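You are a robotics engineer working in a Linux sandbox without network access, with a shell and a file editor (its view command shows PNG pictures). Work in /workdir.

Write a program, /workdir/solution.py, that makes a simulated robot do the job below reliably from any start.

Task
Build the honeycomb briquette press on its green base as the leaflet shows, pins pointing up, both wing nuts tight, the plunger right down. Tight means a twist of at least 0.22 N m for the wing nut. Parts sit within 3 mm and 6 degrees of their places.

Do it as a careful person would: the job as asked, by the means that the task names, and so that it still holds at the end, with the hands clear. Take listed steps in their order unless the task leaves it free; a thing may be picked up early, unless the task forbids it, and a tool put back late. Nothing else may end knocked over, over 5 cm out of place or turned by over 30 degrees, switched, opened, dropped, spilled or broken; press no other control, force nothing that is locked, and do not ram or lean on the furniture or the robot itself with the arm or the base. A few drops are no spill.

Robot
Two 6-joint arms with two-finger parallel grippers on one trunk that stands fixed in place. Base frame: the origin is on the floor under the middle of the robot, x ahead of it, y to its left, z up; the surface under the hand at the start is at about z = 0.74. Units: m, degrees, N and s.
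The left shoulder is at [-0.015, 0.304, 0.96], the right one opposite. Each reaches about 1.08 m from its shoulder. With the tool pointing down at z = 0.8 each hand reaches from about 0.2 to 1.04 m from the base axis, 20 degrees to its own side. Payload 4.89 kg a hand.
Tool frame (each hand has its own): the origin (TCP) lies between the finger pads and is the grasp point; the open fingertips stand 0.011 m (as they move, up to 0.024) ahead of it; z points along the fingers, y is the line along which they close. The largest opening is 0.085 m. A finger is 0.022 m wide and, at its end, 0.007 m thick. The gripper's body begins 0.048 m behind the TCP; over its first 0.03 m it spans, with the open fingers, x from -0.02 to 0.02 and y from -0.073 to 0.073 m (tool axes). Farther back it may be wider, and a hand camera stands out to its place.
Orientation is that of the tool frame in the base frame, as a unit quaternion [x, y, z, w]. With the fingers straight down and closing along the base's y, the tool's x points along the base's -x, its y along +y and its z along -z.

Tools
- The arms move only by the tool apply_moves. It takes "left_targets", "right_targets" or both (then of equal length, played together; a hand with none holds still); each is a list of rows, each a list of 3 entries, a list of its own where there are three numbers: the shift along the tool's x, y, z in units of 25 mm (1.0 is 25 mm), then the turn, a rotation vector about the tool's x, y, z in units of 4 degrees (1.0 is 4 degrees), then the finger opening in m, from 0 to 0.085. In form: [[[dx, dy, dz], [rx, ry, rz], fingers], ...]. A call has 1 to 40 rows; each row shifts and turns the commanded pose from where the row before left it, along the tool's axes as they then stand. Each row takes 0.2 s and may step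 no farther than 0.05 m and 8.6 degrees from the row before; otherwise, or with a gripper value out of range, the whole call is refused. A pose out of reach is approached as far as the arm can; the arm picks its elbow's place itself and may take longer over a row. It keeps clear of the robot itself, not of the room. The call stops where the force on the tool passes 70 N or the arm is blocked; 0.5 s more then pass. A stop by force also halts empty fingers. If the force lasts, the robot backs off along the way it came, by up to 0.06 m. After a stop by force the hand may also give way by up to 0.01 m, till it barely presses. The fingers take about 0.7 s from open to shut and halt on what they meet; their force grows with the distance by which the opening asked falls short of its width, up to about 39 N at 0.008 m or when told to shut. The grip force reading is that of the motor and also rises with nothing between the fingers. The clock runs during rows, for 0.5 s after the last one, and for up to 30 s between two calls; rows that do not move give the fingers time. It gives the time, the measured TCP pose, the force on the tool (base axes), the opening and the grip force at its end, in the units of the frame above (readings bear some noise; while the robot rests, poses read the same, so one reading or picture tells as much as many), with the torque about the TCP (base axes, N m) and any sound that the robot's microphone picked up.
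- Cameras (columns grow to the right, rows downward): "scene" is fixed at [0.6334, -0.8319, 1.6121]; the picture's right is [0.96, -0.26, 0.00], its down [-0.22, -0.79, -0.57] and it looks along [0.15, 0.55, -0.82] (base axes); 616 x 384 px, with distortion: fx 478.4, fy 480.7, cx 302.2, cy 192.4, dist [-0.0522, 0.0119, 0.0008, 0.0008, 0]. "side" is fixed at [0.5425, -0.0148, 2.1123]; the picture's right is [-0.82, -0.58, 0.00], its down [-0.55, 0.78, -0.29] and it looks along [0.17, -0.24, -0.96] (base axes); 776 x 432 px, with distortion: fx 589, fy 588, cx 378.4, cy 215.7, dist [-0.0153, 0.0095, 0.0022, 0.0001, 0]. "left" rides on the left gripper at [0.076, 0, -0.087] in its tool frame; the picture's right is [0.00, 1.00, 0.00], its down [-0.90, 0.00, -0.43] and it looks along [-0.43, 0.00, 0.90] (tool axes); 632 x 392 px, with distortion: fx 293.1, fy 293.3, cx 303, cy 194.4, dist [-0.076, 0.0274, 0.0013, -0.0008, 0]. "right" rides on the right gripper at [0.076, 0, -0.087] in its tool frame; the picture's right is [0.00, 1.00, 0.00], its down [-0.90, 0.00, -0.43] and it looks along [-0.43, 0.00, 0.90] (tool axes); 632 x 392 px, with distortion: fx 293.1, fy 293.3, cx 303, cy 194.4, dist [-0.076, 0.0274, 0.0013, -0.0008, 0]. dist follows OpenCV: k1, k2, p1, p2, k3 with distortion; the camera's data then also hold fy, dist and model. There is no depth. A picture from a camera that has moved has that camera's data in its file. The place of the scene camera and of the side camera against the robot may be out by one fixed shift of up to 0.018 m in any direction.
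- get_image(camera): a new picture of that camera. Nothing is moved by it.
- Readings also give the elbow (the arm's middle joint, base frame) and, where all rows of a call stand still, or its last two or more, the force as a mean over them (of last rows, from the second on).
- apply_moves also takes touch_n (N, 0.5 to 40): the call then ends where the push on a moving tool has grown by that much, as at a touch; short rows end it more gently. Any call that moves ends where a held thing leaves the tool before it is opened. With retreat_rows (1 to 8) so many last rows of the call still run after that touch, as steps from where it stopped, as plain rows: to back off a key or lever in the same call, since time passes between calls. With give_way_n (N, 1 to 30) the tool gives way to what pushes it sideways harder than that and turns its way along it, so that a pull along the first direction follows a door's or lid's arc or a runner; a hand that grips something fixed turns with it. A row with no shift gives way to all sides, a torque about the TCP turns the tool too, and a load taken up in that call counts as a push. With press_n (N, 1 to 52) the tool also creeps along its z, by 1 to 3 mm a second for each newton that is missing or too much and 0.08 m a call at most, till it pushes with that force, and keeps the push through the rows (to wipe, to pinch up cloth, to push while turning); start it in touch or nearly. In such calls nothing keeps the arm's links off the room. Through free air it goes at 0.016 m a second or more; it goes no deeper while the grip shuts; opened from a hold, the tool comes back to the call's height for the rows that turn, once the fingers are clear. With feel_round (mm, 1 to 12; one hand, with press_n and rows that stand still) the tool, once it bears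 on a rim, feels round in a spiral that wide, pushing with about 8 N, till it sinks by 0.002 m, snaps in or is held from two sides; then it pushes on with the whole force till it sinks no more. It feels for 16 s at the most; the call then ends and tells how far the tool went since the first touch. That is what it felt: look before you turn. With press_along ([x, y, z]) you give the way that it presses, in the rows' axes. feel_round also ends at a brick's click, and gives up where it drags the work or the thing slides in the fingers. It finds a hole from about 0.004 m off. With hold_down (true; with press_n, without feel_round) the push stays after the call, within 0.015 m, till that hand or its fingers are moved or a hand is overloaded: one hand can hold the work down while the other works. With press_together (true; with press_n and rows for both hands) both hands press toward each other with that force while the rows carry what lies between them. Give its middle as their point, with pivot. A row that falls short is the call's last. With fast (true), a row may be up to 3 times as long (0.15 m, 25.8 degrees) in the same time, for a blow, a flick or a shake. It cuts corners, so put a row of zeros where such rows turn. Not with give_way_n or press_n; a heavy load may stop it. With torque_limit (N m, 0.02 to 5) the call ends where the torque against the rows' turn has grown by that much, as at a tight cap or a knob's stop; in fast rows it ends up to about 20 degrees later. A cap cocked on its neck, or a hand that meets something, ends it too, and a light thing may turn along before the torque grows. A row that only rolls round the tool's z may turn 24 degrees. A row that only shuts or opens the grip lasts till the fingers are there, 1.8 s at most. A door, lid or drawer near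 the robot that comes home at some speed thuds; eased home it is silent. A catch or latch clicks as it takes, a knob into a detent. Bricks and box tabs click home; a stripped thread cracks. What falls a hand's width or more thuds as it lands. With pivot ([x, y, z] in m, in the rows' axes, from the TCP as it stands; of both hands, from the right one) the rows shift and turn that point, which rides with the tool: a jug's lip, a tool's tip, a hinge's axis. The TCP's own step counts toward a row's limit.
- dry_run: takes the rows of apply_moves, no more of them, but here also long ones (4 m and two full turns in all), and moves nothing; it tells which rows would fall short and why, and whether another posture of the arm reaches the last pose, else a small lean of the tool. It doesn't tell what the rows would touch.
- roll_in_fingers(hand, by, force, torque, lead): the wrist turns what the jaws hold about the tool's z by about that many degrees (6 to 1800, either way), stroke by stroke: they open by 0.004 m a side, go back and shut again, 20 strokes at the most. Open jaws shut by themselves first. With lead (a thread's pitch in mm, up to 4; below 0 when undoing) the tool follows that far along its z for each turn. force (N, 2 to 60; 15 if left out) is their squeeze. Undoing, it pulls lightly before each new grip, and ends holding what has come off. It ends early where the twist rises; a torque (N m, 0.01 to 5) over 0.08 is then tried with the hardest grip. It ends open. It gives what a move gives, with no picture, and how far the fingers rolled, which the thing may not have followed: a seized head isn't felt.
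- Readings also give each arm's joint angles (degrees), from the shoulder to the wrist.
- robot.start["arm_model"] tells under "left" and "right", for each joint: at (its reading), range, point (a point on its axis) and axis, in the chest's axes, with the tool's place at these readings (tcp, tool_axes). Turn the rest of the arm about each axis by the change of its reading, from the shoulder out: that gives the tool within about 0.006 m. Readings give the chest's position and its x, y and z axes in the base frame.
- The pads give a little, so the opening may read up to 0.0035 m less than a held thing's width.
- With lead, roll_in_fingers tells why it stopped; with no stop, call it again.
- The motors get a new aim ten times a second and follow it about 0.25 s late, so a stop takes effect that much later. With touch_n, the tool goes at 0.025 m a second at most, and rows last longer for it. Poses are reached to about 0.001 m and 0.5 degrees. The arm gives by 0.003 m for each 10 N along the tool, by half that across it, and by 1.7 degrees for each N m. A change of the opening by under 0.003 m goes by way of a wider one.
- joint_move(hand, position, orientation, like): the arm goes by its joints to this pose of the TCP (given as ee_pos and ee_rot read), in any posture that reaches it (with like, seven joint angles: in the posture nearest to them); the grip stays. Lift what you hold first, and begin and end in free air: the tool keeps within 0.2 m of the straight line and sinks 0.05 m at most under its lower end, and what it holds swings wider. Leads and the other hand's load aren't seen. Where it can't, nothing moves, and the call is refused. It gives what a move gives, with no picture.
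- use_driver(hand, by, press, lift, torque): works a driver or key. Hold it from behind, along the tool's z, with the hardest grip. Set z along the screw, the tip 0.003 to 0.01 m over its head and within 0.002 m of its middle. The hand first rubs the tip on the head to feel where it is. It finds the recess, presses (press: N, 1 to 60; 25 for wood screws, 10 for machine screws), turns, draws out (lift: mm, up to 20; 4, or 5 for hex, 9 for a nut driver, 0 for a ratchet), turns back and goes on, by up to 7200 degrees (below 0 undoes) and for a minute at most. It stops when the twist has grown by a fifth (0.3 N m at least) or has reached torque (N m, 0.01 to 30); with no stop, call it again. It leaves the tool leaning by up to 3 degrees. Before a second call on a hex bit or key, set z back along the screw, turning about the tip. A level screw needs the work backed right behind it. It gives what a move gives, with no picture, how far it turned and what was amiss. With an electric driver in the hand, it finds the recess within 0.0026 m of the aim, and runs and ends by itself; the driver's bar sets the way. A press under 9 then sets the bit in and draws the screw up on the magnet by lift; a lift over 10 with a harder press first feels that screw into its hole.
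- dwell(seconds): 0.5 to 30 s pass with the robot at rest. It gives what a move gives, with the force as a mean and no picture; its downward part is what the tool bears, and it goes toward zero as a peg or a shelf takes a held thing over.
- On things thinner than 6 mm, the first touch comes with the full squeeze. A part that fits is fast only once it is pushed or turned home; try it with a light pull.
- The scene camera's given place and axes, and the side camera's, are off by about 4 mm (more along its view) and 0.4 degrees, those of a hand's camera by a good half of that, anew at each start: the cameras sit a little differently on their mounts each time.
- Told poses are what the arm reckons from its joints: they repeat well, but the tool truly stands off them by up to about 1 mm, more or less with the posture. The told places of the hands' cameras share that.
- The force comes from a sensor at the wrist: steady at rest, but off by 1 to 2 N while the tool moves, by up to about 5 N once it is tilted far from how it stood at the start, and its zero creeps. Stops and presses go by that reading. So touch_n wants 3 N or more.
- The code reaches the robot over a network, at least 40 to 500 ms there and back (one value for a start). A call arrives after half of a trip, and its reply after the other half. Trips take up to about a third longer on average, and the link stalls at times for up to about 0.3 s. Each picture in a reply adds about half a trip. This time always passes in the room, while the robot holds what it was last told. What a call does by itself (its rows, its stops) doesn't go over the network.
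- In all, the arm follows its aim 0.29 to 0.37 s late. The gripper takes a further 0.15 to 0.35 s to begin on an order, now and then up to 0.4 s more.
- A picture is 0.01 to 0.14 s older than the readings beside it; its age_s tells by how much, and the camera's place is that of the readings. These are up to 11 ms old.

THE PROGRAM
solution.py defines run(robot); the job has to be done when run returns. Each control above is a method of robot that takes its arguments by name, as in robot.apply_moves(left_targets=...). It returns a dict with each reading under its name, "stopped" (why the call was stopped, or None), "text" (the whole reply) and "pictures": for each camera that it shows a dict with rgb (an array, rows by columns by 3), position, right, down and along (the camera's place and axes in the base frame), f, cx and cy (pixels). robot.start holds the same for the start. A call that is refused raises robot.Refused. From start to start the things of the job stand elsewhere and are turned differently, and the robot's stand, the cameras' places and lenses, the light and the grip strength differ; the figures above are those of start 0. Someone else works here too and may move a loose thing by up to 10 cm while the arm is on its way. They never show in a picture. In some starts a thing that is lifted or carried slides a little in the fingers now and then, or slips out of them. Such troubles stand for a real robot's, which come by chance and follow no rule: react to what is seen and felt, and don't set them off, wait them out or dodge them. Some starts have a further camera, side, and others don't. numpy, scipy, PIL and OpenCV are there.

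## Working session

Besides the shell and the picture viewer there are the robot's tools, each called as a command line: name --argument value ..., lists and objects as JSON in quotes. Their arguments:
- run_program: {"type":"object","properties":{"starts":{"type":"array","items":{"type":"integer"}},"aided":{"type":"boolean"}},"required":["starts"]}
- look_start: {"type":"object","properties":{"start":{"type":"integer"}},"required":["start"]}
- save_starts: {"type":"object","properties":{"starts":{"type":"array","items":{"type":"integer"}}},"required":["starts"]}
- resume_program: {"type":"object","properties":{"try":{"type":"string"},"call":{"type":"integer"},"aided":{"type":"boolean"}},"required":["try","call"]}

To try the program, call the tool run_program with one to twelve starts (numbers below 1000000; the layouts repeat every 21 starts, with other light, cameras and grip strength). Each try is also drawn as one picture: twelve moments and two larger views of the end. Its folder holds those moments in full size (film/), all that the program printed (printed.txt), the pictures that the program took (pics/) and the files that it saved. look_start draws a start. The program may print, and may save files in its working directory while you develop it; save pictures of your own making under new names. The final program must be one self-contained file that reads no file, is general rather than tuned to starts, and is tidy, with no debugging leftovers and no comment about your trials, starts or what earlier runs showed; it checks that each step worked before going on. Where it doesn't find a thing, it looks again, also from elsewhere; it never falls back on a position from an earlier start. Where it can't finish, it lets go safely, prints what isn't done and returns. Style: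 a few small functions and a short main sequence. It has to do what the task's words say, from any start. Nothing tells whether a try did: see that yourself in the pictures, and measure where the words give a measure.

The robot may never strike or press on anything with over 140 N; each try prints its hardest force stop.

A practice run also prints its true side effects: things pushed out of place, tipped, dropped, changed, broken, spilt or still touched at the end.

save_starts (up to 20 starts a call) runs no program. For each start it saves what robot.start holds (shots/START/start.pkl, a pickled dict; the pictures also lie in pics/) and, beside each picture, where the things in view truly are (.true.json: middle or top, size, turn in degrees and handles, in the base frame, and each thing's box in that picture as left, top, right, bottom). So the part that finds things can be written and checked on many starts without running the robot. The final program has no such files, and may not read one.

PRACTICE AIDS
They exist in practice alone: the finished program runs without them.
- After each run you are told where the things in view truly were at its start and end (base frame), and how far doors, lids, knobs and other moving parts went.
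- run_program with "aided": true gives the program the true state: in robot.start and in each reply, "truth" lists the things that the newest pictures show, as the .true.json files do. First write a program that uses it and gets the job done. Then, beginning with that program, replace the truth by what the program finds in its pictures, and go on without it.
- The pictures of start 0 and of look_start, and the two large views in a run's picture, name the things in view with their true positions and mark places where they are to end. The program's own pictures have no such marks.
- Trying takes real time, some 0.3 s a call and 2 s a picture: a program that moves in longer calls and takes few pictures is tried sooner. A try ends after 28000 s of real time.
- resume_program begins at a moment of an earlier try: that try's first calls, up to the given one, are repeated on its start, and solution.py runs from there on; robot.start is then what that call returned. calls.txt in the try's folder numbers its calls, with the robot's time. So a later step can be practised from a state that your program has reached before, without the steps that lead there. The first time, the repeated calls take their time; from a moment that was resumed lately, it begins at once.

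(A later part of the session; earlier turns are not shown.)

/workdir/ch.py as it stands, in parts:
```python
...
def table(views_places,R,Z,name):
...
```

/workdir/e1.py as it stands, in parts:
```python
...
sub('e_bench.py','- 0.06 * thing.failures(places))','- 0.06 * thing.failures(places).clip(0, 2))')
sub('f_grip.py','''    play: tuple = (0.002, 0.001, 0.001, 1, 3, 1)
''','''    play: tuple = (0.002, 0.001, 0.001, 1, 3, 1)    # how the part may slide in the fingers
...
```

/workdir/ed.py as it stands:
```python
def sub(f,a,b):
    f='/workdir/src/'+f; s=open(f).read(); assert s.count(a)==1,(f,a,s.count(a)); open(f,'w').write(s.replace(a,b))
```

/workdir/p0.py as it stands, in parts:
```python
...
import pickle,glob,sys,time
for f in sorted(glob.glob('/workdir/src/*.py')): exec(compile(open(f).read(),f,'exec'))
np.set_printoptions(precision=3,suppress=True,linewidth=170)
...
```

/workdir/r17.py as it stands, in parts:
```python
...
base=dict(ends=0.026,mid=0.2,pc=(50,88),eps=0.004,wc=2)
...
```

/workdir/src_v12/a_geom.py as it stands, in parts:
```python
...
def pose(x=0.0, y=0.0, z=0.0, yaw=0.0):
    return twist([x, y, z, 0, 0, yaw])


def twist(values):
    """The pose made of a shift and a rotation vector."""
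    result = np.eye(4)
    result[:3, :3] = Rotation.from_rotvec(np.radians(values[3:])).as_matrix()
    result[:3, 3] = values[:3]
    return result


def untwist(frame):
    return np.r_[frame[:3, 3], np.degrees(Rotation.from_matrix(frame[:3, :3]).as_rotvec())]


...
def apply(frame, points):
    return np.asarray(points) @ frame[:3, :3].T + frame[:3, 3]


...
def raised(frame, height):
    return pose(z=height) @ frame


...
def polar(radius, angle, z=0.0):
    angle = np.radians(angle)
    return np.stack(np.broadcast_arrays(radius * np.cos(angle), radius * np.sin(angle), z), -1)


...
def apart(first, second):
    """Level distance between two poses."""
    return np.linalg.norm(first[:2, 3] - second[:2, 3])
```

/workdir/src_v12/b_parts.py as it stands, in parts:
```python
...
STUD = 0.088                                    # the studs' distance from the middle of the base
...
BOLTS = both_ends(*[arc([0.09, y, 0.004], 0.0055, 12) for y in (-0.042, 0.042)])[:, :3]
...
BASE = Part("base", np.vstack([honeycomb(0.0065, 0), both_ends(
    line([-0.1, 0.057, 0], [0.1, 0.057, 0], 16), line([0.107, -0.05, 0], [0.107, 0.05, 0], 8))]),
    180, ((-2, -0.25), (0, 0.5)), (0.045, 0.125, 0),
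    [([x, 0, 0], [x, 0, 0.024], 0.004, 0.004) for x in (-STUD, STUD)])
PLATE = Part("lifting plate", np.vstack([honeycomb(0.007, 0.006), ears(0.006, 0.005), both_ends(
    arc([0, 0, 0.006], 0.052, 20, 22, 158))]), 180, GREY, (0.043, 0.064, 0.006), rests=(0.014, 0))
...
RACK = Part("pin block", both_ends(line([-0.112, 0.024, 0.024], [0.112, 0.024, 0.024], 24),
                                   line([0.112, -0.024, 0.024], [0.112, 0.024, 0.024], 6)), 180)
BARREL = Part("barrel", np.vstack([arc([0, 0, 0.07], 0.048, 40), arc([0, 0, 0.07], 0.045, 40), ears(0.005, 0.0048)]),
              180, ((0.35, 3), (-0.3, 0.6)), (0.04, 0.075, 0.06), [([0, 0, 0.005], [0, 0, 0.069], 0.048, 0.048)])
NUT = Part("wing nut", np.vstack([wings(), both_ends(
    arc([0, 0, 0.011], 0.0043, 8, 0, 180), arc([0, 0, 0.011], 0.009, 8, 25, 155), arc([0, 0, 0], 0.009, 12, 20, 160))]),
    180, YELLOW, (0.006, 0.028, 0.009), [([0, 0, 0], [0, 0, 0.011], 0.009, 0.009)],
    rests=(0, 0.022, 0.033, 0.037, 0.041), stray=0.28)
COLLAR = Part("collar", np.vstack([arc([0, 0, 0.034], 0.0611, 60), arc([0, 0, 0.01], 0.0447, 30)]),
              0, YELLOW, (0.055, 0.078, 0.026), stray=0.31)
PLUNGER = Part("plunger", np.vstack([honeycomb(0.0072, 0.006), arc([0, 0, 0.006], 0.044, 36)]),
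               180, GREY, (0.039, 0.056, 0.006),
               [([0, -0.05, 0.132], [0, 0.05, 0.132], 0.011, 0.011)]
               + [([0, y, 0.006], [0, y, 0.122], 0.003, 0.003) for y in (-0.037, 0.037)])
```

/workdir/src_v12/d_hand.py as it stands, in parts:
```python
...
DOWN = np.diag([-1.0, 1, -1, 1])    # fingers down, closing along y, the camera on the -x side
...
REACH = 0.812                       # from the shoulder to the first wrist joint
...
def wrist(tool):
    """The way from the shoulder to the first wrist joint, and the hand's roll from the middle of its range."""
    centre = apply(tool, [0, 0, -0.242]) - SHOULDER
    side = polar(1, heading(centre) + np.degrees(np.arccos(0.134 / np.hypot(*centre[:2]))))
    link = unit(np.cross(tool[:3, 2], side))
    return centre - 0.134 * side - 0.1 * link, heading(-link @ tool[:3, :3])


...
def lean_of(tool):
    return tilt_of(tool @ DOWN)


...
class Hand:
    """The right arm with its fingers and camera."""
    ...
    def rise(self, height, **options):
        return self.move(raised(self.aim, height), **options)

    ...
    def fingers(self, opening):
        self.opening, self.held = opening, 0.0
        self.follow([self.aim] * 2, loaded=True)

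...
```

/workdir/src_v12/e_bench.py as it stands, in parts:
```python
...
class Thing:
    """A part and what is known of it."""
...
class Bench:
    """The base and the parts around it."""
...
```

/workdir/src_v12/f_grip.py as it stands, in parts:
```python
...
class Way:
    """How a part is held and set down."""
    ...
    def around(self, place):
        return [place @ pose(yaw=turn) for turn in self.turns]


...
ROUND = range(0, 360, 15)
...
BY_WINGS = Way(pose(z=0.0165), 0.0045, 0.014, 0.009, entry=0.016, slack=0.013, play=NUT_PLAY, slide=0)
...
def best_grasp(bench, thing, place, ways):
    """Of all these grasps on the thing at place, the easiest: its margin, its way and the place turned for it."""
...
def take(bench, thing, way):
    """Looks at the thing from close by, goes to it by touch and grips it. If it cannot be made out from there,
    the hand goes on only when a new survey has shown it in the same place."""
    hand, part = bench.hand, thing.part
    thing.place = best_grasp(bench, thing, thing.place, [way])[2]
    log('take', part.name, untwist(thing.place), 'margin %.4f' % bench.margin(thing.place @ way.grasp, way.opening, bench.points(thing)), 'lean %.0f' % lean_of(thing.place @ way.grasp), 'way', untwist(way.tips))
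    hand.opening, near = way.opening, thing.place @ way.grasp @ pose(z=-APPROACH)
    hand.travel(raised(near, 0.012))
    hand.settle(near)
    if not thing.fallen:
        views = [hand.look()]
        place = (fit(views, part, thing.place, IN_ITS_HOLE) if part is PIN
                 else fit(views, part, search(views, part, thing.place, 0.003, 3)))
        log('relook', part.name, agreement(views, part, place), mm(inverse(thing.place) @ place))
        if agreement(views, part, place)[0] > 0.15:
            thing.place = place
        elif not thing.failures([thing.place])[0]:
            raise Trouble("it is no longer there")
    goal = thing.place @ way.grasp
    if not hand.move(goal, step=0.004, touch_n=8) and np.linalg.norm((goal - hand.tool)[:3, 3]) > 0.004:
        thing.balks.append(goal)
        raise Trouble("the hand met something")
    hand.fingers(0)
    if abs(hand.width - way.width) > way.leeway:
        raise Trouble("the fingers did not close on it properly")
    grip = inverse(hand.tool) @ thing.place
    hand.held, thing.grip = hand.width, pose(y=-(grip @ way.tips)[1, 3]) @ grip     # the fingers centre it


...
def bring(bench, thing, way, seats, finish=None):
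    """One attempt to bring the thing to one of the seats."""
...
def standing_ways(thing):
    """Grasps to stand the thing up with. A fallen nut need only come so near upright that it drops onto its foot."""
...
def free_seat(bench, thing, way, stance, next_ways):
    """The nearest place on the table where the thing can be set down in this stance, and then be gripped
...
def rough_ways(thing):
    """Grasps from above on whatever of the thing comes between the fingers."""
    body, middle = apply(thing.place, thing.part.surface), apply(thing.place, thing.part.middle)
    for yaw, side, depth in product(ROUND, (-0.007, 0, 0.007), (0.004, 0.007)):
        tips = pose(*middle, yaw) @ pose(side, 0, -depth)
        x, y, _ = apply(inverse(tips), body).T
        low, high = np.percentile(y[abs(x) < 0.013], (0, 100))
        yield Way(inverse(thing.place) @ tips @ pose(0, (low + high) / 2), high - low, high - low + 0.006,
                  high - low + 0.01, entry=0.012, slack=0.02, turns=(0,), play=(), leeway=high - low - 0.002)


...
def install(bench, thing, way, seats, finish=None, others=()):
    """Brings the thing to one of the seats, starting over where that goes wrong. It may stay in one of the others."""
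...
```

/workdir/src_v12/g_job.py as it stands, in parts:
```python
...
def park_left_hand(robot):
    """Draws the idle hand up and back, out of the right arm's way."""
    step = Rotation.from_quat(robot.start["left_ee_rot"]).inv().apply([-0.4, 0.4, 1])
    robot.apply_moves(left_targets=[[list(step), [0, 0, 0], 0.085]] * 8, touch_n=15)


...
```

View /workdir/runs/036_start73/film.png

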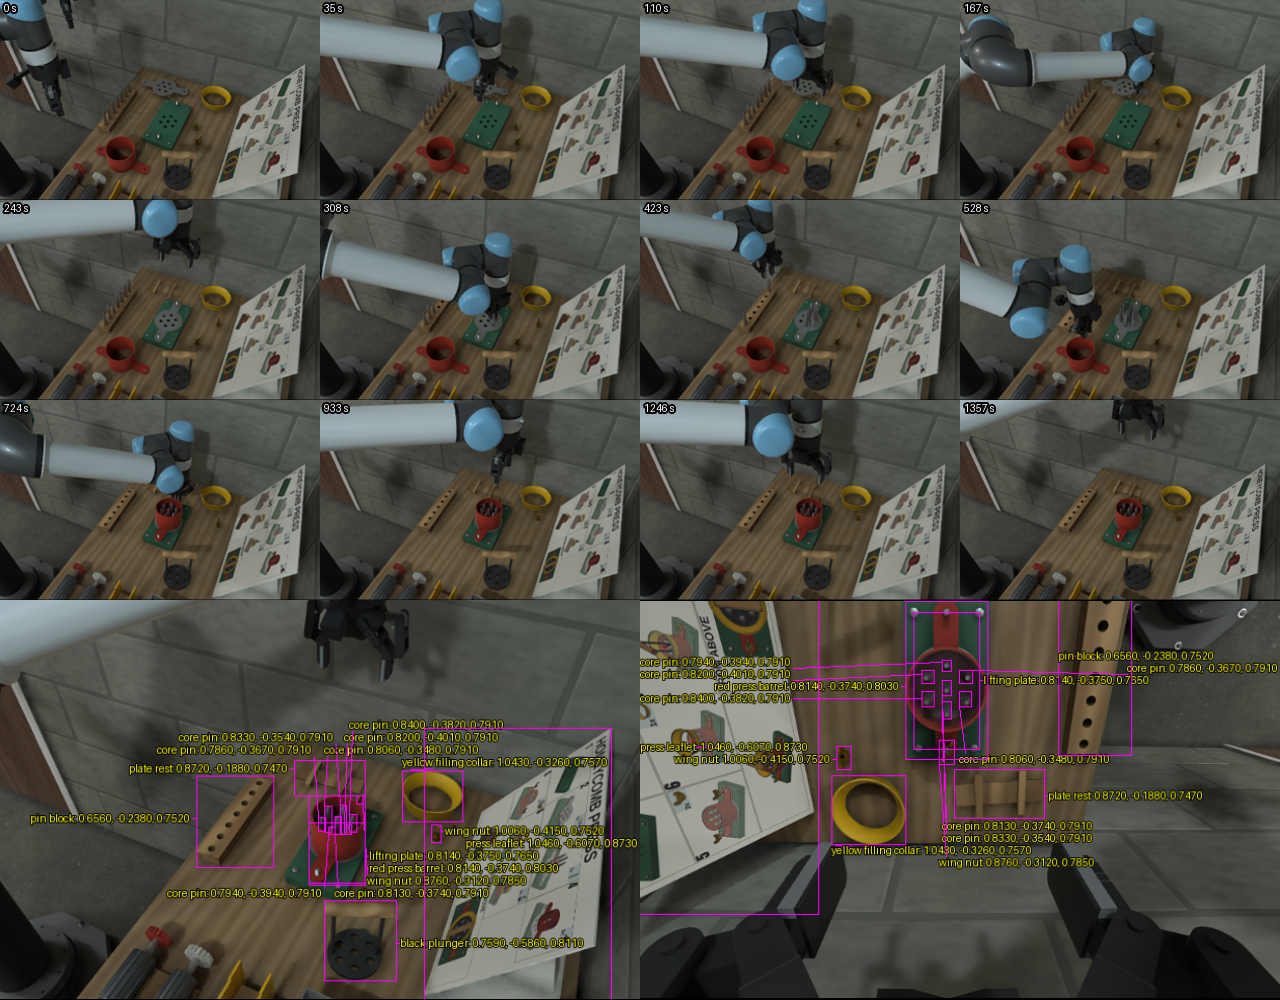

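```bash
cd /workdir; cat runs/036_start73/printed.txt; ls runs/036_start73 runs/036_start73/pics | head -30; ls runs/036_start73/pics | wc -l; ls runs/036_start73/pics | tail -4; tail -215 runs/036_start73/calls.txt | awk '{printf "%s:%s%s ", $1, $2, ($4=="get_image"?"P":"")} END{print ""}'
```

```text
wing nut: it is no longer there
Stopped: the wing nut cannot be picked up. Not fitted: wing nuts, collar, plunger.
runs/036_start73:
calls.txt
film
film.png
pics
printed.txt
solution.py

runs/036_start73/pics:
000_left.json
000_left.png
000_right.json
000_right.png
000_scene.json
000_scene.png
000_side.json
000_side.png
004_right.json
004_right.png
007_right.json
007_right.png
009_right.json
009_right.png
012_right.json
012_right.png
014_right.json
014_right.png
017_right.json
017_right.png
019_right.json
294
500_right.json
500_right.png
502_right.json
502_right.png
239:593.8 240:595.6 241:599.5 242:599.6P 243:601.3 244:602.9 245:608.4 246:611.8 247:616.5 248:618.1 249:622.4 250:627.7 251:629.2 252:632.6 253:637.0 254:638.6 255:641.9 256:646.3 257:647.9 258:651.3 259:655.6 260:657.3 261:660.7 262:665.4 263:667.0 264:670.4 265:674.8 266:676.4 267:679.8 268:684.2 269:685.8 270:689.1 271:693.5 272:695.1 273:698.6 274:702.9 275:704.5 276:707.9 277:712.5 278:714.0 279:717.4 280:721.8 281:723.5 282:724.9 283:726.1 284:727.2 285:728.4 286:730.2 287:732.2 288:732.3P 289:740.5 290:743.1 291:747.3 292:748.6 293:752.8 294:753.0P 295:757.3 296:757.4P 297:760.1 298:760.2P 299:764.5 300:764.7P 301:769.0 302:769.1P 303:773.4 304:773.6P 305:776.3 306:776.4P 307:780.7 308:780.9P 309:811.5 310:811.7P 311:816.0 312:816.1P 313:818.8 314:818.9P 315:823.2 316:823.4P 317:827.7 318:827.8P 319:832.1 320:832.2P 321:835.0 322:835.1P 323:839.4 324:839.6P 325:871.0 326:871.2P 327:875.5 328:875.6P 329:878.3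 330:878.5P 331:882.8 332:882.9P 333:887.2 334:887.4P 335:891.6 336:891.8P 337:894.5 338:894.7P 339:899.0 340:899.1P 341:933.4 342:933.5P 343:937.8 344:938.0P 345:940.7 346:940.8P 347:945.1 348:945.3P 349:949.6 350:949.7P 351:954.0 352:954.1P 353:956.8 354:957.0P 355:961.3 356:961.4P 357:995.7 358:995.8P 359:1000.1 360:1000.2P 361:1002.9 362:1003.0P 363:1007.3 364:1007.5P 365:1011.8 366:1012.0P 367:1016.2 368:1016.4P 369:1019.1 370:1019.3P 371:1023.6 372:1023.7P 373:1058.0 374:1058.1P 375:1062.4 376:1062.5P 377:1065.2 378:1065.3P 379:1069.6 380:1069.8P 381:1074.1 382:1074.2P 383:1078.5 384:1078.7P 385:1081.3 386:1081.5P 387:1085.8 388:1085.9P 389:1119.5 390:1119.6P 391:1123.9 392:1124.0P 393:1126.7 394:1126.9P 395:1131.2 396:1131.3P 397:1135.6 398:1135.8P 399:1140.1 400:1140.2P 401:1142.9 402:1143.1P 403:1147.5 404:1147.7P 405:1181.3 406:1181.5P 407:1185.8 408:1185.9P 409:1188.6 410:1188.8P 411:1193.1 412:1193.3P 413:1197.6 414:1197.7P 415:1202.0 416:1202.2P 417:1204.8 418:1205.0P 419:1209.2 420:1209.4P 421:1241.4 422:1241.5P 423:1245.8 424:1246.0P 425:1248.7 426:1248.8P 427:1253.1 428:1253.3P 429:1257.5 430:1257.7P 431:1262.0 432:1262.1P 433:1264.8 434:1264.9P 435:1269.2 436:1269.4P 437:1300.1 438:1300.3P 439:1304.6 440:1304.7P 441:1307.4 442:1307.5P 443:1311.8 444:1312.0P 445:1316.2 446:1316.4P 447:1320.7 448:1320.9P 449:1323.5 450:1323.7P 451:1328.0 452:1328.1P 453:1357.1 
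```

```bash
cd /workdir && python3 - <<'E'
from ed import sub
sub('f_grip.py','''    """Grasps from above on whatever of the thing comes between the fingers."""
    body, middle = apply(thing.place, thing.part.surface), apply(thing.place, thing.part.middle)
    for yaw, side, depth in product(ROUND, (-0.007, 0, 0.007), (0.004, 0.007)):
        tips = pose(*middle, yaw) @ pose(side, 0, -depth)
''','''    """Grasps from above on whatever of the thing comes between the fingers; leaning ones if it lies far out."""
    body, middle = apply(thing.place, thing.part.surface), apply(thing.place, thing.part.middle)
    far = np.linalg.norm(wrist(pose(*middle) @ DOWN)[0]) > REACH - 0.005
    for yaw, side, depth, lean in product(ROUND, (-0.007, 0, 0.007), (0.004, 0.007), (-25, 25) if far else (0,)):
        tips = pose(*middle, yaw) @ twist([side, 0, -depth, 0, lean, 0])
''')
E
cat > far.py <<'E'
import glob,time
for f in sorted(glob.glob('/workdir/src/*.py')): exec(compile(open(f).read(),f,'exec'))
def log(*a): pass
np.set_printoptions(precision=3,suppress=True,linewidth=170)
def scene(bx,by,nut):
    b=Bench.__new__(Bench); b.base=pose(bx,by,0.762,45); b.table=raised(b.base,-0.022); sh=pose(bx-0.813,by+0.375)
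    b.things=[Thing(PLATE,b.base,False),Thing(BARREL,raised(b.base,0.006),False),Thing(COLLAR,sh@pose(1.043,-0.326,0.74),False),
      Thing(PLUNGER,sh@pose(0.759,-0.586,0.74,-113),False),Thing(NUT,b.base@pose(STUD,0,0.011),False),Thing(NUT,sh@nut,False)]
    b.fixtures=[apply(b.base,BASE.solid),apply(b.base,BOLTS),apply(sh@pose(0.656,-0.238,0.74,-134),RACK.solid)]
    return b,b.things[-1]
for bx,by in ((0.813,-0.375),(0.849,-0.339)):
  for x,y in ((1.006,-0.415),(0.98,-0.43),(1.03,-0.42)):
    for yaw in (-137,0,45,90):
        b,n=scene(bx,by,pose(x,y,0.74,yaw)); t=time.time()
        m0=best_grasp(b,n,n.place,[BY_WINGS])[0]; m1=best_grasp(b,n,n.place,standing_ways(n))[0]
        m,way,_=best_grasp(b,n,n.place,list(rough_ways(n))); T=n.place@way.grasp
        try: s=free_seat(b,n,way,n.place,[replace(w,turns=(0,180)) for w in standing_ways(n)])[:2,3]
        except Trouble as e: s=e
        print(n.place[:2,3],yaw,'wings %.4f spare %.4f rough %.4f'%(m0,m1,m),'w %.4f'%way.width,'tips',untwist(way.tips),'lean %.0f'%lean_of(T),'z',T[:3,2],'x',T[:3,0],'seat',s,'%.1fs'%(time.time()-t))
E
python3 far.py
```

```text
[ 1.006 -0.415] -137 wings -0.0089 spare -0.0038 rough 0.0150 w 0.0186 tips [  0.007  -0.002   0.008  36.201  -4.125 163.294] lean 25 z [ 0.366  0.211 -0.906] x [-0.785 -0.453 -0.423] seat [ 0.969 -0.417] 1.1s
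[ 1.006 -0.415] 0 wings -0.0089 spare -0.0027 rough 0.0150 w 0.0236 tips [ -0.007  -0.002   0.008   6.544 -24.423  29.518] lean 25 z [ 0.366  0.211 -0.906] x [-0.785 -0.453 -0.423] seat [ 0.969 -0.417] 1.0s
[ 1.006 -0.415] 45 wings -0.0089 spare -0.0039 rough 0.0150 w 0.0191 tips [ -0.007   0.002   0.008  -3.272 -24.856 -14.761] lean 25 z [ 0.366  0.211 -0.906] x [-0.785 -0.453 -0.423] seat [ 0.969 -0.417] 1.1s
[ 1.006 -0.415] 90 wings -0.0089 spare -0.0065 rough 0.0150 w 0.0338 tips [ -0.005   0.005   0.008 -13.082 -22.659 -59.009] lean 25 z [ 0.366  0.211 -0.906] x [-0.785 -0.453 -0.423] seat [ 0.969 -0.417] 1.0s
[ 0.98 -0.43] -137 wings -0.0002 spare 0.0049 rough 0.0150 w 0.0186 tips [  0.007  -0.002   0.008  36.201  -4.125 163.294] lean 25 z [ 0.366  0.211 -0.906] x [-0.785 -0.453 -0.423] seat [ 0.969 -0.417] 1.3s
[ 0.98 -0.43] 0 wings -0.0002 spare -0.0002 rough 0.0150 w 0.0236 tips [ -0.007  -0.002   0.008   6.544 -24.423  29.518] lean 25 z [ 0.366  0.211 -0.906] x [-0.785 -0.453 -0.423] seat [ 0.969 -0.417] 1.2s
[ 0.98 -0.43] 45 wings -0.0002 spare 0.0047 rough 0.0150 w 0.0191 tips [ -0.007   0.002   0.008  -3.272 -24.856 -14.761] lean 25 z [ 0.366  0.211 -0.906] x [-0.785 -0.453 -0.423] seat [ 0.969 -0.417] 1.3s
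[ 0.98 -0.43] 90 wings -0.0002 spare -0.0002 rough 0.0150 w 0.0376 tips [ -0.      0.      0.008 -13.082 -22.659 -59.009] lean 25 z [ 0.366  0.211 -0.906] x [-0.785 -0.453 -0.423] seat [ 0.969 -0.417] 1.2s
[ 1.03 -0.42] -137 wings -0.1170 spare -0.1119 rough 0.0143 w 0.0186 tips [  0.007  -0.002   0.005  36.201  -4.125 163.294] lean 25 z [ 0.366  0.211 -0.906] x [-0.785 -0.453 -0.423] seat [ 0.969 -0.417] 1.1s
[ 1.03 -0.42] 0 wings -0.1170 spare -0.0099 rough 0.0131 w 0.0236 tips [ -0.007  -0.002   0.005   6.544 -24.423  29.518] lean 25 z [ 0.366  0.211 -0.906] x [-0.785 -0.453 -0.423] seat [ 0.969 -0.417] 1.0s
[ 1.03 -0.42] 45 wings -0.1170 spare -0.1120 rough 0.0142 w 0.0191 tips [ -0.007   0.002   0.005  -3.272 -24.856 -14.761] lean 25 z [ 0.366  0.211 -0.906] x [-0.785 -0.453 -0.423] seat [ 0.969 -0.417] 1.0s
[ 1.03 -0.42] 90 wings -0.1170 spare -0.1146 rough 0.0131 w 0.0320 tips [ -0.006   0.005   0.005 -13.082 -22.659 -59.009] lean 25 z [ 0.366  0.211 -0.906] x [-0.785 -0.453 -0.423] seat [ 0.969 -0.417] 0.9s
[ 1.042 -0.379] -137 wings -0.1213 spare -0.1160 rough 0.0125 w 0.0186 tips [  0.007  -0.002   0.008  36.201  -4.125 163.294] lean 25 z [ 0.366  0.211 -0.906] x [-0.785 -0.453 -0.423] seat [ 0.962 -0.396] 2.1s
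[ 1.042 -0.379] 0 wings -0.1213 spare -0.1142 rough 0.0128 w 0.0236 tips [ -0.007  -0.002   0.008   6.544 -24.423  29.518] lean 25 z [ 0.366  0.211 -0.906] x [-0.785 -0.453 -0.423] seat [ 0.976 -0.41 ] 1.7s
[ 1.042 -0.379] 45 wings -0.1213 spare -0.1161 rough 0.0125 w 0.0191 tips [ -0.007   0.002   0.008  -3.272 -24.856 -14.761] lean 25 z [ 0.366  0.211 -0.906] x [-0.785 -0.453 -0.423] seat [ 0.976 -0.438] 2.4s
[ 1.042 -0.379] 90 wings -0.1213 spare -0.1189 rough 0.0121 w 0.0338 tips [ -0.005   0.005   0.008 -13.082 -22.659 -59.009] lean 25 z [ 0.366  0.211 -0.906] x [-0.785 -0.453 -0.423] seat [ 0.962 -0.396] 2.0s
[ 1.016 -0.394] -137 wings -0.1124 spare -0.0071 rough 0.0150 w 0.0186 tips [  0.007  -0.002   0.008  36.201  -4.125 163.294] lean 25 z [ 0.366  0.211 -0.906] x [-0.785 -0.453 -0.423] seat [ 0.962 -0.396] 2.0s
[ 1.016 -0.394] 0 wings -0.1124 spare -0.0053 rough 0.0150 w 0.0236 tips [ -0.007  -0.002   0.008   6.544 -24.423  29.518] lean 25 z [ 0.366  0.211 -0.906] x [-0.785 -0.453 -0.423] seat [ 0.976 -0.41 ] 1.8s
[ 1.016 -0.394] 45 wings -0.1124 spare -0.0073 rough 0.0150 w 0.0191 tips [ -0.007   0.002   0.008  -3.272 -24.856 -14.761] lean 25 z [ 0.366  0.211 -0.906] x [-0.785 -0.453 -0.423] seat [ 0.976 -0.438] 2.3s
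[ 1.016 -0.394] 90 wings -0.1124 spare -0.0100 rough 0.0150 w 0.0376 tips [ -0.      0.      0.008 -13.082 -22.659 -59.009] lean 25 z [ 0.366  0.211 -0.906] x [-0.785 -0.453 -0.423] seat [ 0.962 -0.396] 2.0s
[ 1.066 -0.384] -137 wings -0.1293 spare -0.1240 rough 0.0076 w 0.0231 tips [  0.007  -0.002   0.008  32.997  -8.227 148.841] lean 25 z [ 0.408  0.109 -0.906] x [-0.875 -0.235 -0.423] seat [ 0.962 -0.396] 1.8s
[ 1.066 -0.384] 0 wings -0.1293 spare -0.1222 rough 0.0078 w 0.0191 tips [ -0.007  -0.002   0.008   3.272 -24.856  14.761] lean 25 z [ 0.408  0.109 -0.906] x [-0.875 -0.235 -0.423] seat [ 0.976 -0.41 ] 1.5s
[ 1.066 -0.384] 45 wings -0.1293 spare -0.1241 rough 0.0076 w 0.0236 tips [ -0.007   0.002   0.008  -6.544 -24.423 -29.518] lean 25 z [ 0.408  0.109 -0.906] x [-0.875 -0.235 -0.423] seat [ 0.976 -0.438] 2.0s
[ 1.066 -0.384] 90 wings -0.1293 spare -0.1269 rough 0.0049 w 0.0398 tips [ -0.002   0.007   0.005 -16.347 -21.303 -73.735] lean 25 z [ 0.408  0.109 -0.906] x [-0.875 -0.235 -0.423] seat [ 0.962 -0.396] 1.6s
```

```bash
cd /workdir && python3 - <<'E'
from ed import sub
sub('f_grip.py','''    far = np.linalg.norm(wrist(pose(*middle) @ DOWN)[0]) > REACH - 0.005
    for yaw, side, depth, lean in product(ROUND, (-0.007, 0, 0.007), (0.004, 0.007), (-25, 25) if far else (0,)):
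        tips = pose(*middle, yaw) @ twist([side, 0, -depth, 0, lean, 0])
''','''    offsets = [pose(side, 0, -depth) for side, depth in product((-0.007, 0, 0.007), (0.004, 0.007))]
    if np.linalg.norm(wrist(pose(*middle) @ DOWN)[0]) > REACH - 0.005:
        offsets = [twist([0, 0, body[:, 2].min() + 0.006 - middle[2], 0, lean, 0]) for lean in (-25, 25)]
    for yaw, offset in product(ROUND, offsets):
        tips = pose(*middle, yaw) @ offset
''')
E
python3 far.py | cut -c1-140 | awk 'NR%2==1'
cat > x11.py <<'E'


def run(robot):
    hand = Hand(robot); park_left_hand(robot); bench = Bench(hand)
    rng = np.random.default_rng(int(abs(sum(robot.start['right_ee_pos'])) * 1e4))
    for _ in range(500):
        p = bench.table[:3, 3] + polar(rng.uniform(0.07, 0.125), 45) + polar(rng.uniform(0.15, 0.17), -45)
        spot = pose(*p); nuts = sorted(bench.nuts, key=lambda n: apart(n.place, spot))
        if apart(spot, bench.collar.place) > 0.092 and apart(spot, nuts[1].place) > 0.06 and np.linalg.norm(wrist(raised(spot, 0.04) @ DOWN)[0]) > REACH + 0.02: break
    nut = nuts[0]; home = nut.place
    turn = rng.choice([0, 90]); width = 0.0376 if turn else 0.018
    way = Way(pose(z=0.009 if turn else 0.006, yaw=turn) @ twist([0, 0, 0, 0, -25, 0]), width, width + 0.008, width + 0.01, 0.012, 0.02, play=(), leeway=0.01)
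    ok = bring(bench, nut, way, [pose(*p, rng.uniform(-20, 45) - turn)])
    print('far', ok, untwist(nut.place).round(3))
    log('==== fetch')
    nut.place, nut.lost = home, True
    try:
        install(bench, nut, BY_WINGS, BY_WINGS.around(home), lambda *a: None)
        print('back', untwist(home).round(3))
    except Trouble as e: print('FAILED', e)
    hand.rise(0.1)
E
./mk.sh x11.py
```

```text
[ 1.006 -0.415] -137 wings -0.0089 spare -0.0038 rough 0.0150 w 0.0186 tips [ -0.      0.      0.006  36.201  -4.125 163.294] lean 25 z [ 0.
[ 1.006 -0.415] 45 wings -0.0089 spare -0.0039 rough 0.0150 w 0.0191 tips [ -0.     -0.      0.006  -3.272 -24.856 -14.761] lean 25 z [ 0.36
[ 0.98 -0.43] -137 wings -0.0002 spare 0.0049 rough 0.0150 w 0.0186 tips [ -0.      0.      0.006  36.201  -4.125 163.294] lean 25 z [ 0.366
[ 0.98 -0.43] 45 wings -0.0002 spare 0.0047 rough 0.0150 w 0.0191 tips [ -0.     -0.      0.006  -3.272 -24.856 -14.761] lean 25 z [ 0.366  
[ 1.03 -0.42] -137 wings -0.1170 spare -0.1119 rough 0.0111 w 0.0186 tips [ -0.      0.      0.006  36.201  -4.125 163.294] lean 25 z [ 0.36
[ 1.03 -0.42] 45 wings -0.1170 spare -0.1120 rough 0.0110 w 0.0191 tips [ -0.     -0.      0.006  -3.272 -24.856 -14.761] lean 25 z [ 0.366 
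[ 1.042 -0.379] -137 wings -0.1213 spare -0.1160 rough 0.0105 w 0.0186 tips [ -0.      0.      0.006  36.201  -4.125 163.294] lean 25 z [ 0.
[ 1.042 -0.379] 45 wings -0.1213 spare -0.1161 rough 0.0105 w 0.0191 tips [ -0.     -0.      0.006  -3.272 -24.856 -14.761] lean 25 z [ 0.36
[ 1.016 -0.394] -137 wings -0.1124 spare -0.0071 rough 0.0150 w 0.0186 tips [ -0.      0.      0.006  36.201  -4.125 163.294] lean 25 z [ 0.
[ 1.016 -0.394] 45 wings -0.1124 spare -0.0073 rough 0.0150 w 0.0191 tips [ -0.     -0.      0.006  -3.272 -24.856 -14.761] lean 25 z [ 0.36
[ 1.066 -0.384] -137 wings -0.1293 spare -0.1240 rough 0.0053 w 0.0231 tips [  0.001   0.002   0.006  32.997  -8.227 148.841] lean 25 z [ 0.
[ 1.066 -0.384] 45 wings -0.1293 spare -0.1241 rough 0.0053 w 0.0236 tips [ -0.001  -0.002   0.006  -6.544 -24.423 -29.518] lean 25 z [ 0.40
```

run_program --starts '[73,68,64,66,76,77]'

```text
start 73: the program ran to its end; ended at 308 s after 98 calls; force stops 0; side effects: none; picture: runs/037_start73/film.png
truly, at the start (base frame, m): lifting plate middle [0.872, -0.188, 0.757], turned -40.0 degrees; core pin middle [0.723, -0.169, 0.789], turned -134.0 degrees; core pin middle [0.7, -0.192, 0.789], turned -134.0 degrees; core pin middle [0.678, -0.215, 0.789], turned -134.0 degrees; core pin middle [0.656, -0.238, 0.789], turned -134.0 degrees; core pin middle [0.634, -0.261, 0.789], turned -134.0 degrees; core pin middle [0.612, -0.284, 0.789], turned -134.0 degrees; core pin middle [0.59, -0.307, 0.789], turned -134.0 degrees; red press barrel middle [0.609, -0.462, 0.775], turned -46.0 degrees; yellow filling collar middle [1.043, -0.326, 0.757], turned -100.0 degrees; black plunger middle [0.759, -0.586, 0.811], turned -113.0 degrees; wing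 nut middle [0.902, -0.427, 0.752], turned -127.0 degrees; wing nut middle [0.88, -0.487, 0.752], turned -152.0 degrees; red geared roller middle [0.409, -0.523, 0.769], turned -45.0 degrees; white geared roller middle [0.472, -0.57, 0.769], turned 135.0 degrees; roller cradle middle [0.441, -0.546, 0.746], turned -135.0 degrees
truly, at the end (base frame, m): lifting plate middle [0.872, -0.188, 0.757], turned -40.0 degrees; core pin middle [0.723, -0.169, 0.789], turned -134.0 degrees; core pin middle [0.7, -0.192, 0.789], turned -134.0 degrees; core pin middle [0.678, -0.215, 0.789], turned -134.0 degrees; core pin middle [0.656, -0.238, 0.789], turned -134.0 degrees; core pin middle [0.634, -0.261, 0.789], turned -134.0 degrees; core pin middle [0.612, -0.284, 0.789], turned -134.0 degrees; core pin middle [0.59, -0.307, 0.789], turned -134.0 degrees; red press barrel middle [0.609, -0.462, 0.775], turned -46.0 degrees; yellow filling collar middle [1.043, -0.326, 0.757], turned -100.0 degrees; black plunger middle [0.759, -0.586, 0.811], turned -113.0 degrees; wing nut middle [0.902, -0.428, 0.752], turned 52.0 degrees; wing nut middle [0.88, -0.487, 0.752], turned -152.0 degrees; press leaflet middle [1.046, -0.607, 0.873], turned -135.0 degrees; plate rest middle [0.872, -0.188, 0.747], turned -130.0 degrees; pin block middle [0.656, -0.238, 0.752], turned -134.0 degrees
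far True [  1.003  -0.423   0.74    0.      0.    -68.674]
back [ 0.902 -0.427  0.74   0.     0.    52.349]

start 68: the program ran to its end; ended at 1347 s after 452 calls; force stops 0; side effects: none; picture: runs/037_start68/film.png
truly, at the start (base frame, m): lifting plate middle [0.935, -0.146, 0.757], turned -46.0 degrees; core pin middle [0.768, -0.128, 0.789], turned -134.0 degrees; core pin middle [0.746, -0.151, 0.789], turned -134.0 degrees; core pin middle [0.724, -0.174, 0.789], turned -134.0 degrees; core pin middle [0.701, -0.197, 0.789], turned -134.0 degrees; core pin middle [0.679, -0.219, 0.789], turned -134.0 degrees; core pin middle [0.656, -0.242, 0.789], turned -134.0 degrees; core pin middle [0.634, -0.265, 0.789], turned -134.0 degrees; red press barrel middle [0.659, -0.425, 0.775], turned -48.0 degrees; yellow filling collar middle [1.07, -0.286, 0.757], turned -135.0 degrees; black plunger middle [0.831, -0.53, 0.811], turned -55.0 degrees; wing nut middle [0.931, -0.501, 0.752], turned 41.0 degrees; wing nut middle [0.922, -0.363, 0.752], turned 11.0 degrees; yellow guard plate middle [0.58, -0.573, 0.781], turned -135.0 degrees; yellow guard plate middle [0.615, -0.608, 0.781], turned -135.0 degrees; white geared roller middle [0.507, -0.535, 0.769], turned 135.0 degrees
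truly, at the end (base frame, m): lifting plate middle [0.935, -0.146, 0.757], turned -46.0 degrees; core pin middle [0.768, -0.128, 0.789], turned -134.0 degrees; core pin middle [0.746, -0.151, 0.789], turned -134.0 degrees; core pin middle [0.724, -0.174, 0.789], turned -134.0 degrees; core pin middle [0.701, -0.197, 0.789], turned -134.0 degrees; core pin middle [0.679, -0.219, 0.789], turned -134.0 degrees; core pin middle [0.656, -0.242, 0.789], turned -134.0 degrees; core pin middle [0.634, -0.265, 0.789], turned -134.0 degrees; red press barrel middle [0.659, -0.425, 0.775], turned -48.0 degrees; yellow filling collar middle [1.07, -0.286, 0.757], turned -135.0 degrees; black plunger middle [0.831, -0.53, 0.811], turned -55.0 degrees; wing nut middle [0.931, -0.501, 0.752], turned 41.0 degrees; wing nut middle [0.922, -0.363, 0.752], turned 11.0 degrees; press leaflet middle [1.025, -0.611, 0.873], turned -134.0 degrees; plate rest middle [0.935, -0.146, 0.747], turned -136.0 degrees; pin block middle [0.701, -0.197, 0.752], turned -134.0 degrees
wing nut: the hand met something
far False [ 0.922 -0.363  0.74   0.     0.     8.794]
wing nut: the hand met something
wing nut: the hand met something
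wing nut: the hand met something
wing nut: the hand met something
wing nut: the hand met something
wing nut: the hand met something
wing nut: the hand met something
wing nut: the hand met something
wing nut: the hand met something
wing nut: the hand met something
wing nut: the hand met something
FAILED the wing nut cannot be picked up

start 64: the program ran to its end; ended at 1909 s after 612 calls; force stops 0; side effects: none; picture: runs/037_start64/film.png
truly, at the start (base frame, m): lifting plate middle [0.929, -0.121, 0.757], turned -45.0 degrees; core pin middle [0.8, -0.166, 0.789], turned -141.0 degrees; core pin middle [0.776, -0.186, 0.789], turned -141.0 degrees; core pin middle [0.751, -0.206, 0.789], turned -141.0 degrees; core pin middle [0.726, -0.226, 0.789], turned -141.0 degrees; core pin middle [0.701, -0.246, 0.789], turned -141.0 degrees; core pin middle [0.676, -0.266, 0.789], turned -141.0 degrees; core pin middle [0.651, -0.286, 0.789], turned -141.0 degrees; red press barrel middle [0.625, -0.407, 0.775], turned -42.0 degrees; yellow filling collar middle [1.072, -0.266, 0.757], turned 135.0 degrees; black plunger middle [0.801, -0.549, 0.811], turned 152.0 degrees; wing nut middle [0.891, -0.409, 0.752], turned -60.0 degrees; wing nut middle [0.949, -0.333, 0.752], turned -143.0 degrees; red geared roller middle [0.445, -0.488, 0.769], turned -45.0 degrees; white geared roller middle [0.507, -0.535, 0.769], turned 135.0 degrees; roller cradle middle [0.476, -0.511, 0.746], turned -135.0 degrees
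truly, at the end (base frame, m): lifting plate middle [0.929, -0.121, 0.757], turned -45.0 degrees; core pin middle [0.8, -0.166, 0.789], turned -141.0 degrees; core pin middle [0.776, -0.186, 0.789], turned -141.0 degrees; core pin middle [0.751, -0.206, 0.789], turned -141.0 degrees; core pin middle [0.726, -0.226, 0.789], turned -141.0 degrees; core pin middle [0.701, -0.246, 0.789], turned -141.0 degrees; core pin middle [0.676, -0.266, 0.789], turned -141.0 degrees; core pin middle [0.651, -0.286, 0.789], turned -141.0 degrees; red press barrel middle [0.625, -0.407, 0.775], turned -42.0 degrees; yellow filling collar middle [1.072, -0.266, 0.757], turned 135.0 degrees; black plunger middle [0.801, -0.549, 0.811], turned 152.0 degrees; wing nut middle [0.891, -0.409, 0.752], turned -60.0 degrees; wing nut middle [0.949, -0.333, 0.752], turned -143.0 degrees; press leaflet middle [1.032, -0.585, 0.873], turned -133.0 degrees; plate rest middle [0.929, -0.121, 0.747], turned -135.0 degrees; pin block middle [0.726, -0.226, 0.752], turned -141.0 degrees
wing nut: the hand met something
far False [ 0.948 -0.332  0.74   0.     0.    37.149]
wing nut: the hand met something
wing nut: the hand met something
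wing nut: the hand met something
wing nut: the hand met something
wing nut: the hand met something
wing nut: the hand met something
wing nut: the hand met something
wing nut: the hand met something
wing nut: the hand met something
wing nut: the hand met something
wing nut: the hand met something
FAILED the wing nut cannot be picked up

start 66: the program ran to its end; ended at 257 s after 83 calls; force stops 0; side effects: none; picture: runs/037_start66/film.png
truly, at the start (base frame, m): lifting plate middle [0.889, -0.197, 0.757], turned -44.0 degrees; core pin middle [0.742, -0.182, 0.789], turned -129.0 degrees; core pin middle [0.722, -0.207, 0.789], turned -129.0 degrees; core pin middle [0.702, -0.232, 0.789], turned -129.0 degrees; core pin middle [0.681, -0.257, 0.789], turned -129.0 degrees; core pin middle [0.661, -0.282, 0.789], turned -129.0 degrees; core pin middle [0.641, -0.307, 0.789], turned -129.0 degrees; core pin middle [0.621, -0.331, 0.789], turned -129.0 degrees; red press barrel middle [0.628, -0.49, 0.775], turned -57.0 degrees; yellow filling collar middle [1.019, -0.331, 0.757], turned -134.0 degrees; black plunger middle [0.793, -0.61, 0.811], turned 23.0 degrees; wing nut middle [0.899, -0.498, 0.752], turned -18.0 degrees; wing nut middle [0.883, -0.427, 0.752], turned -127.0 degrees; red geared roller middle [0.409, -0.523, 0.769], turned -45.0 degrees; white geared roller middle [0.472, -0.57, 0.769], turned 135.0 degrees; yellow guard plate middle [0.545, -0.608, 0.781], turned -135.0 degrees
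truly, at the end (base frame, m): lifting plate middle [0.889, -0.197, 0.757], turned -44.0 degrees; core pin middle [0.742, -0.182, 0.789], turned -129.0 degrees; core pin middle [0.722, -0.207, 0.789], turned -129.0 degrees; core pin middle [0.702, -0.232, 0.789], turned -129.0 degrees; core pin middle [0.681, -0.257, 0.789], turned -129.0 degrees; core pin middle [0.661, -0.282, 0.789], turned -129.0 degrees; core pin middle [0.641, -0.307, 0.789], turned -129.0 degrees; core pin middle [0.621, -0.331, 0.789], turned -129.0 degrees; red press barrel middle [0.628, -0.49, 0.775], turned -57.0 degrees; yellow filling collar middle [1.019, -0.331, 0.757], turned -134.0 degrees; black plunger middle [0.793, -0.61, 0.811], turned 23.0 degrees; wing nut middle [0.899, -0.498, 0.752], turned -18.0 degrees; wing nut middle [0.882, -0.427, 0.752], turned 53.0 degrees; press leaflet middle [1.046, -0.607, 0.873], turned -135.0 degrees; plate rest middle [0.889, -0.197, 0.747], turned -134.0 degrees; pin block middle [0.682, -0.257, 0.752], turned -129.0 degrees
far True [ 1.    -0.425  0.739  0.     0.    12.582]
back [ 0.882 -0.426  0.739  0.     0.    52.806]

start 76: the program ran to its end; ended at 345 s after 119 calls; force stops 0; side effects: none; picture: runs/037_start76/film.png
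truly, at the start (base frame, m): lifting plate middle [0.867, -0.166, 0.757], turned -43.0 degrees; core pin middle [0.785, -0.233, 0.789], turned -155.0 degrees; core pin middle [0.756, -0.247, 0.789], turned -155.0 degrees; core pin middle [0.727, -0.261, 0.789], turned -155.0 degrees; core pin middle [0.698, -0.274, 0.789], turned -155.0 degrees; core pin middle [0.669, -0.288, 0.789], turned -155.0 degrees; core pin middle [0.64, -0.302, 0.789], turned -155.0 degrees; core pin middle [0.612, -0.315, 0.789], turned -155.0 degrees; red press barrel middle [0.588, -0.46, 0.775], turned -52.0 degrees; yellow filling collar middle [1.008, -0.302, 0.757], turned 122.0 degrees; black plunger middle [0.776, -0.625, 0.811], turned -97.0 degrees; wing nut middle [0.969, -0.488, 0.752], turned -90.0 degrees; wing nut middle [0.94, -0.408, 0.752], turned 156.0 degrees; yellow guard plate middle [0.545, -0.608, 0.781], turned -135.0 degrees; yellow guard plate middle [0.58, -0.643, 0.781], turned -135.0 degrees; white geared roller middle [0.472, -0.57, 0.769], turned 135.0 degrees
truly, at the end (base frame, m): lifting plate middle [0.867, -0.166, 0.757], turned -43.0 degrees; core pin middle [0.785, -0.233, 0.789], turned -155.0 degrees; core pin middle [0.756, -0.247, 0.789], turned -155.0 degrees; core pin middle [0.727, -0.261, 0.789], turned -155.0 degrees; core pin middle [0.698, -0.274, 0.789], turned -155.0 degrees; core pin middle [0.669, -0.288, 0.789], turned -155.0 degrees; core pin middle [0.64, -0.302, 0.789], turned -155.0 degrees; core pin middle [0.612, -0.315, 0.789], turned -155.0 degrees; red press barrel middle [0.588, -0.46, 0.775], turned -52.0 degrees; yellow filling collar middle [1.008, -0.302, 0.757], turned 122.0 degrees; black plunger middle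 [0.776, -0.625, 0.811], turned -97.0 degrees; wing nut middle [0.969, -0.488, 0.752], turned -90.0 degrees; wing nut middle [0.938, -0.408, 0.752], turned 156.0 degrees; press leaflet middle [1.046, -0.607, 0.873], turned -135.0 degrees; plate rest middle [0.867, -0.166, 0.747], turned -133.0 degrees; pin block middle [0.698, -0.274, 0.752], turned -155.0 degrees
far True [  1.001  -0.416   0.741   0.      0.    -60.819]
wing nut: it slipped out of the fingers
back [  0.94   -0.408   0.741   0.      0.    -23.313]

start 77: the program ran to its end; ended at 182 s after 54 calls; force stops 0; side effects: none; picture: runs/037_start77/film.png
truly, at the start (base frame, m): lifting plate middle [0.892, -0.184, 0.757], turned -37.0 degrees; core pin middle [0.771, -0.201, 0.789], turned -134.0 degrees; core pin middle [0.749, -0.224, 0.789], turned -134.0 degrees; core pin middle [0.726, -0.246, 0.789], turned -134.0 degrees; core pin middle [0.704, -0.269, 0.789], turned -134.0 degrees; core pin middle [0.682, -0.292, 0.789], turned -134.0 degrees; core pin middle [0.659, -0.315, 0.789], turned -134.0 degrees; core pin middle [0.637, -0.338, 0.789], turned -134.0 degrees; red press barrel middle [0.607, -0.48, 0.775], turned -52.0 degrees; yellow filling collar middle [1.042, -0.319, 0.757], turned 31.0 degrees; black plunger middle [0.778, -0.593, 0.811], turned 44.0 degrees; wing nut middle [0.881, -0.417, 0.752], turned -7.0 degrees; wing nut middle [0.824, -0.512, 0.752], turned -17.0 degrees; yellow guard plate middle [0.545, -0.608, 0.781], turned -135.0 degrees; yellow guard plate middle [0.58, -0.643, 0.781], turned -135.0 degrees; white geared roller middle [0.472, -0.57, 0.769], turned 135.0 degrees
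truly, at the end (base frame, m): lifting plate middle [0.892, -0.184, 0.757], turned -37.0 degrees; core pin middle [0.771, -0.201, 0.789], turned -134.0 degrees; core pin middle [0.749, -0.224, 0.789], turned -134.0 degrees; core pin middle [0.726, -0.246, 0.789], turned -134.0 degrees; core pin middle [0.704, -0.269, 0.789], turned -134.0 degrees; core pin middle [0.682, -0.292, 0.789], turned -134.0 degrees; core pin middle [0.659, -0.315, 0.789], turned -134.0 degrees; core pin middle [0.637, -0.338, 0.789], turned -134.0 degrees; red press barrel middle [0.607, -0.48, 0.775], turned -52.0 degrees; yellow filling collar middle [1.042, -0.319, 0.757], turned 31.0 degrees; black plunger middle [0.778, -0.593, 0.811], turned 44.0 degrees; wing nut middle [0.881, -0.417, 0.752], turned -8.0 degrees; wing nut middle [0.824, -0.512, 0.752], turned -17.0 degrees; press leaflet middle [1.021, -0.635, 0.873], turned -133.0 degrees; pin block middle [0.704, -0.269, 0.752], turned -134.0 degrees; plate rest middle [0.892, -0.184, 0.747], turned -127.0 degrees
wing nut: the hand met something
far False [ 0.881 -0.417  0.739  0.     0.    -7.226]
back [ 0.88  -0.417  0.739  0.     0.    -6.94 ]
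```

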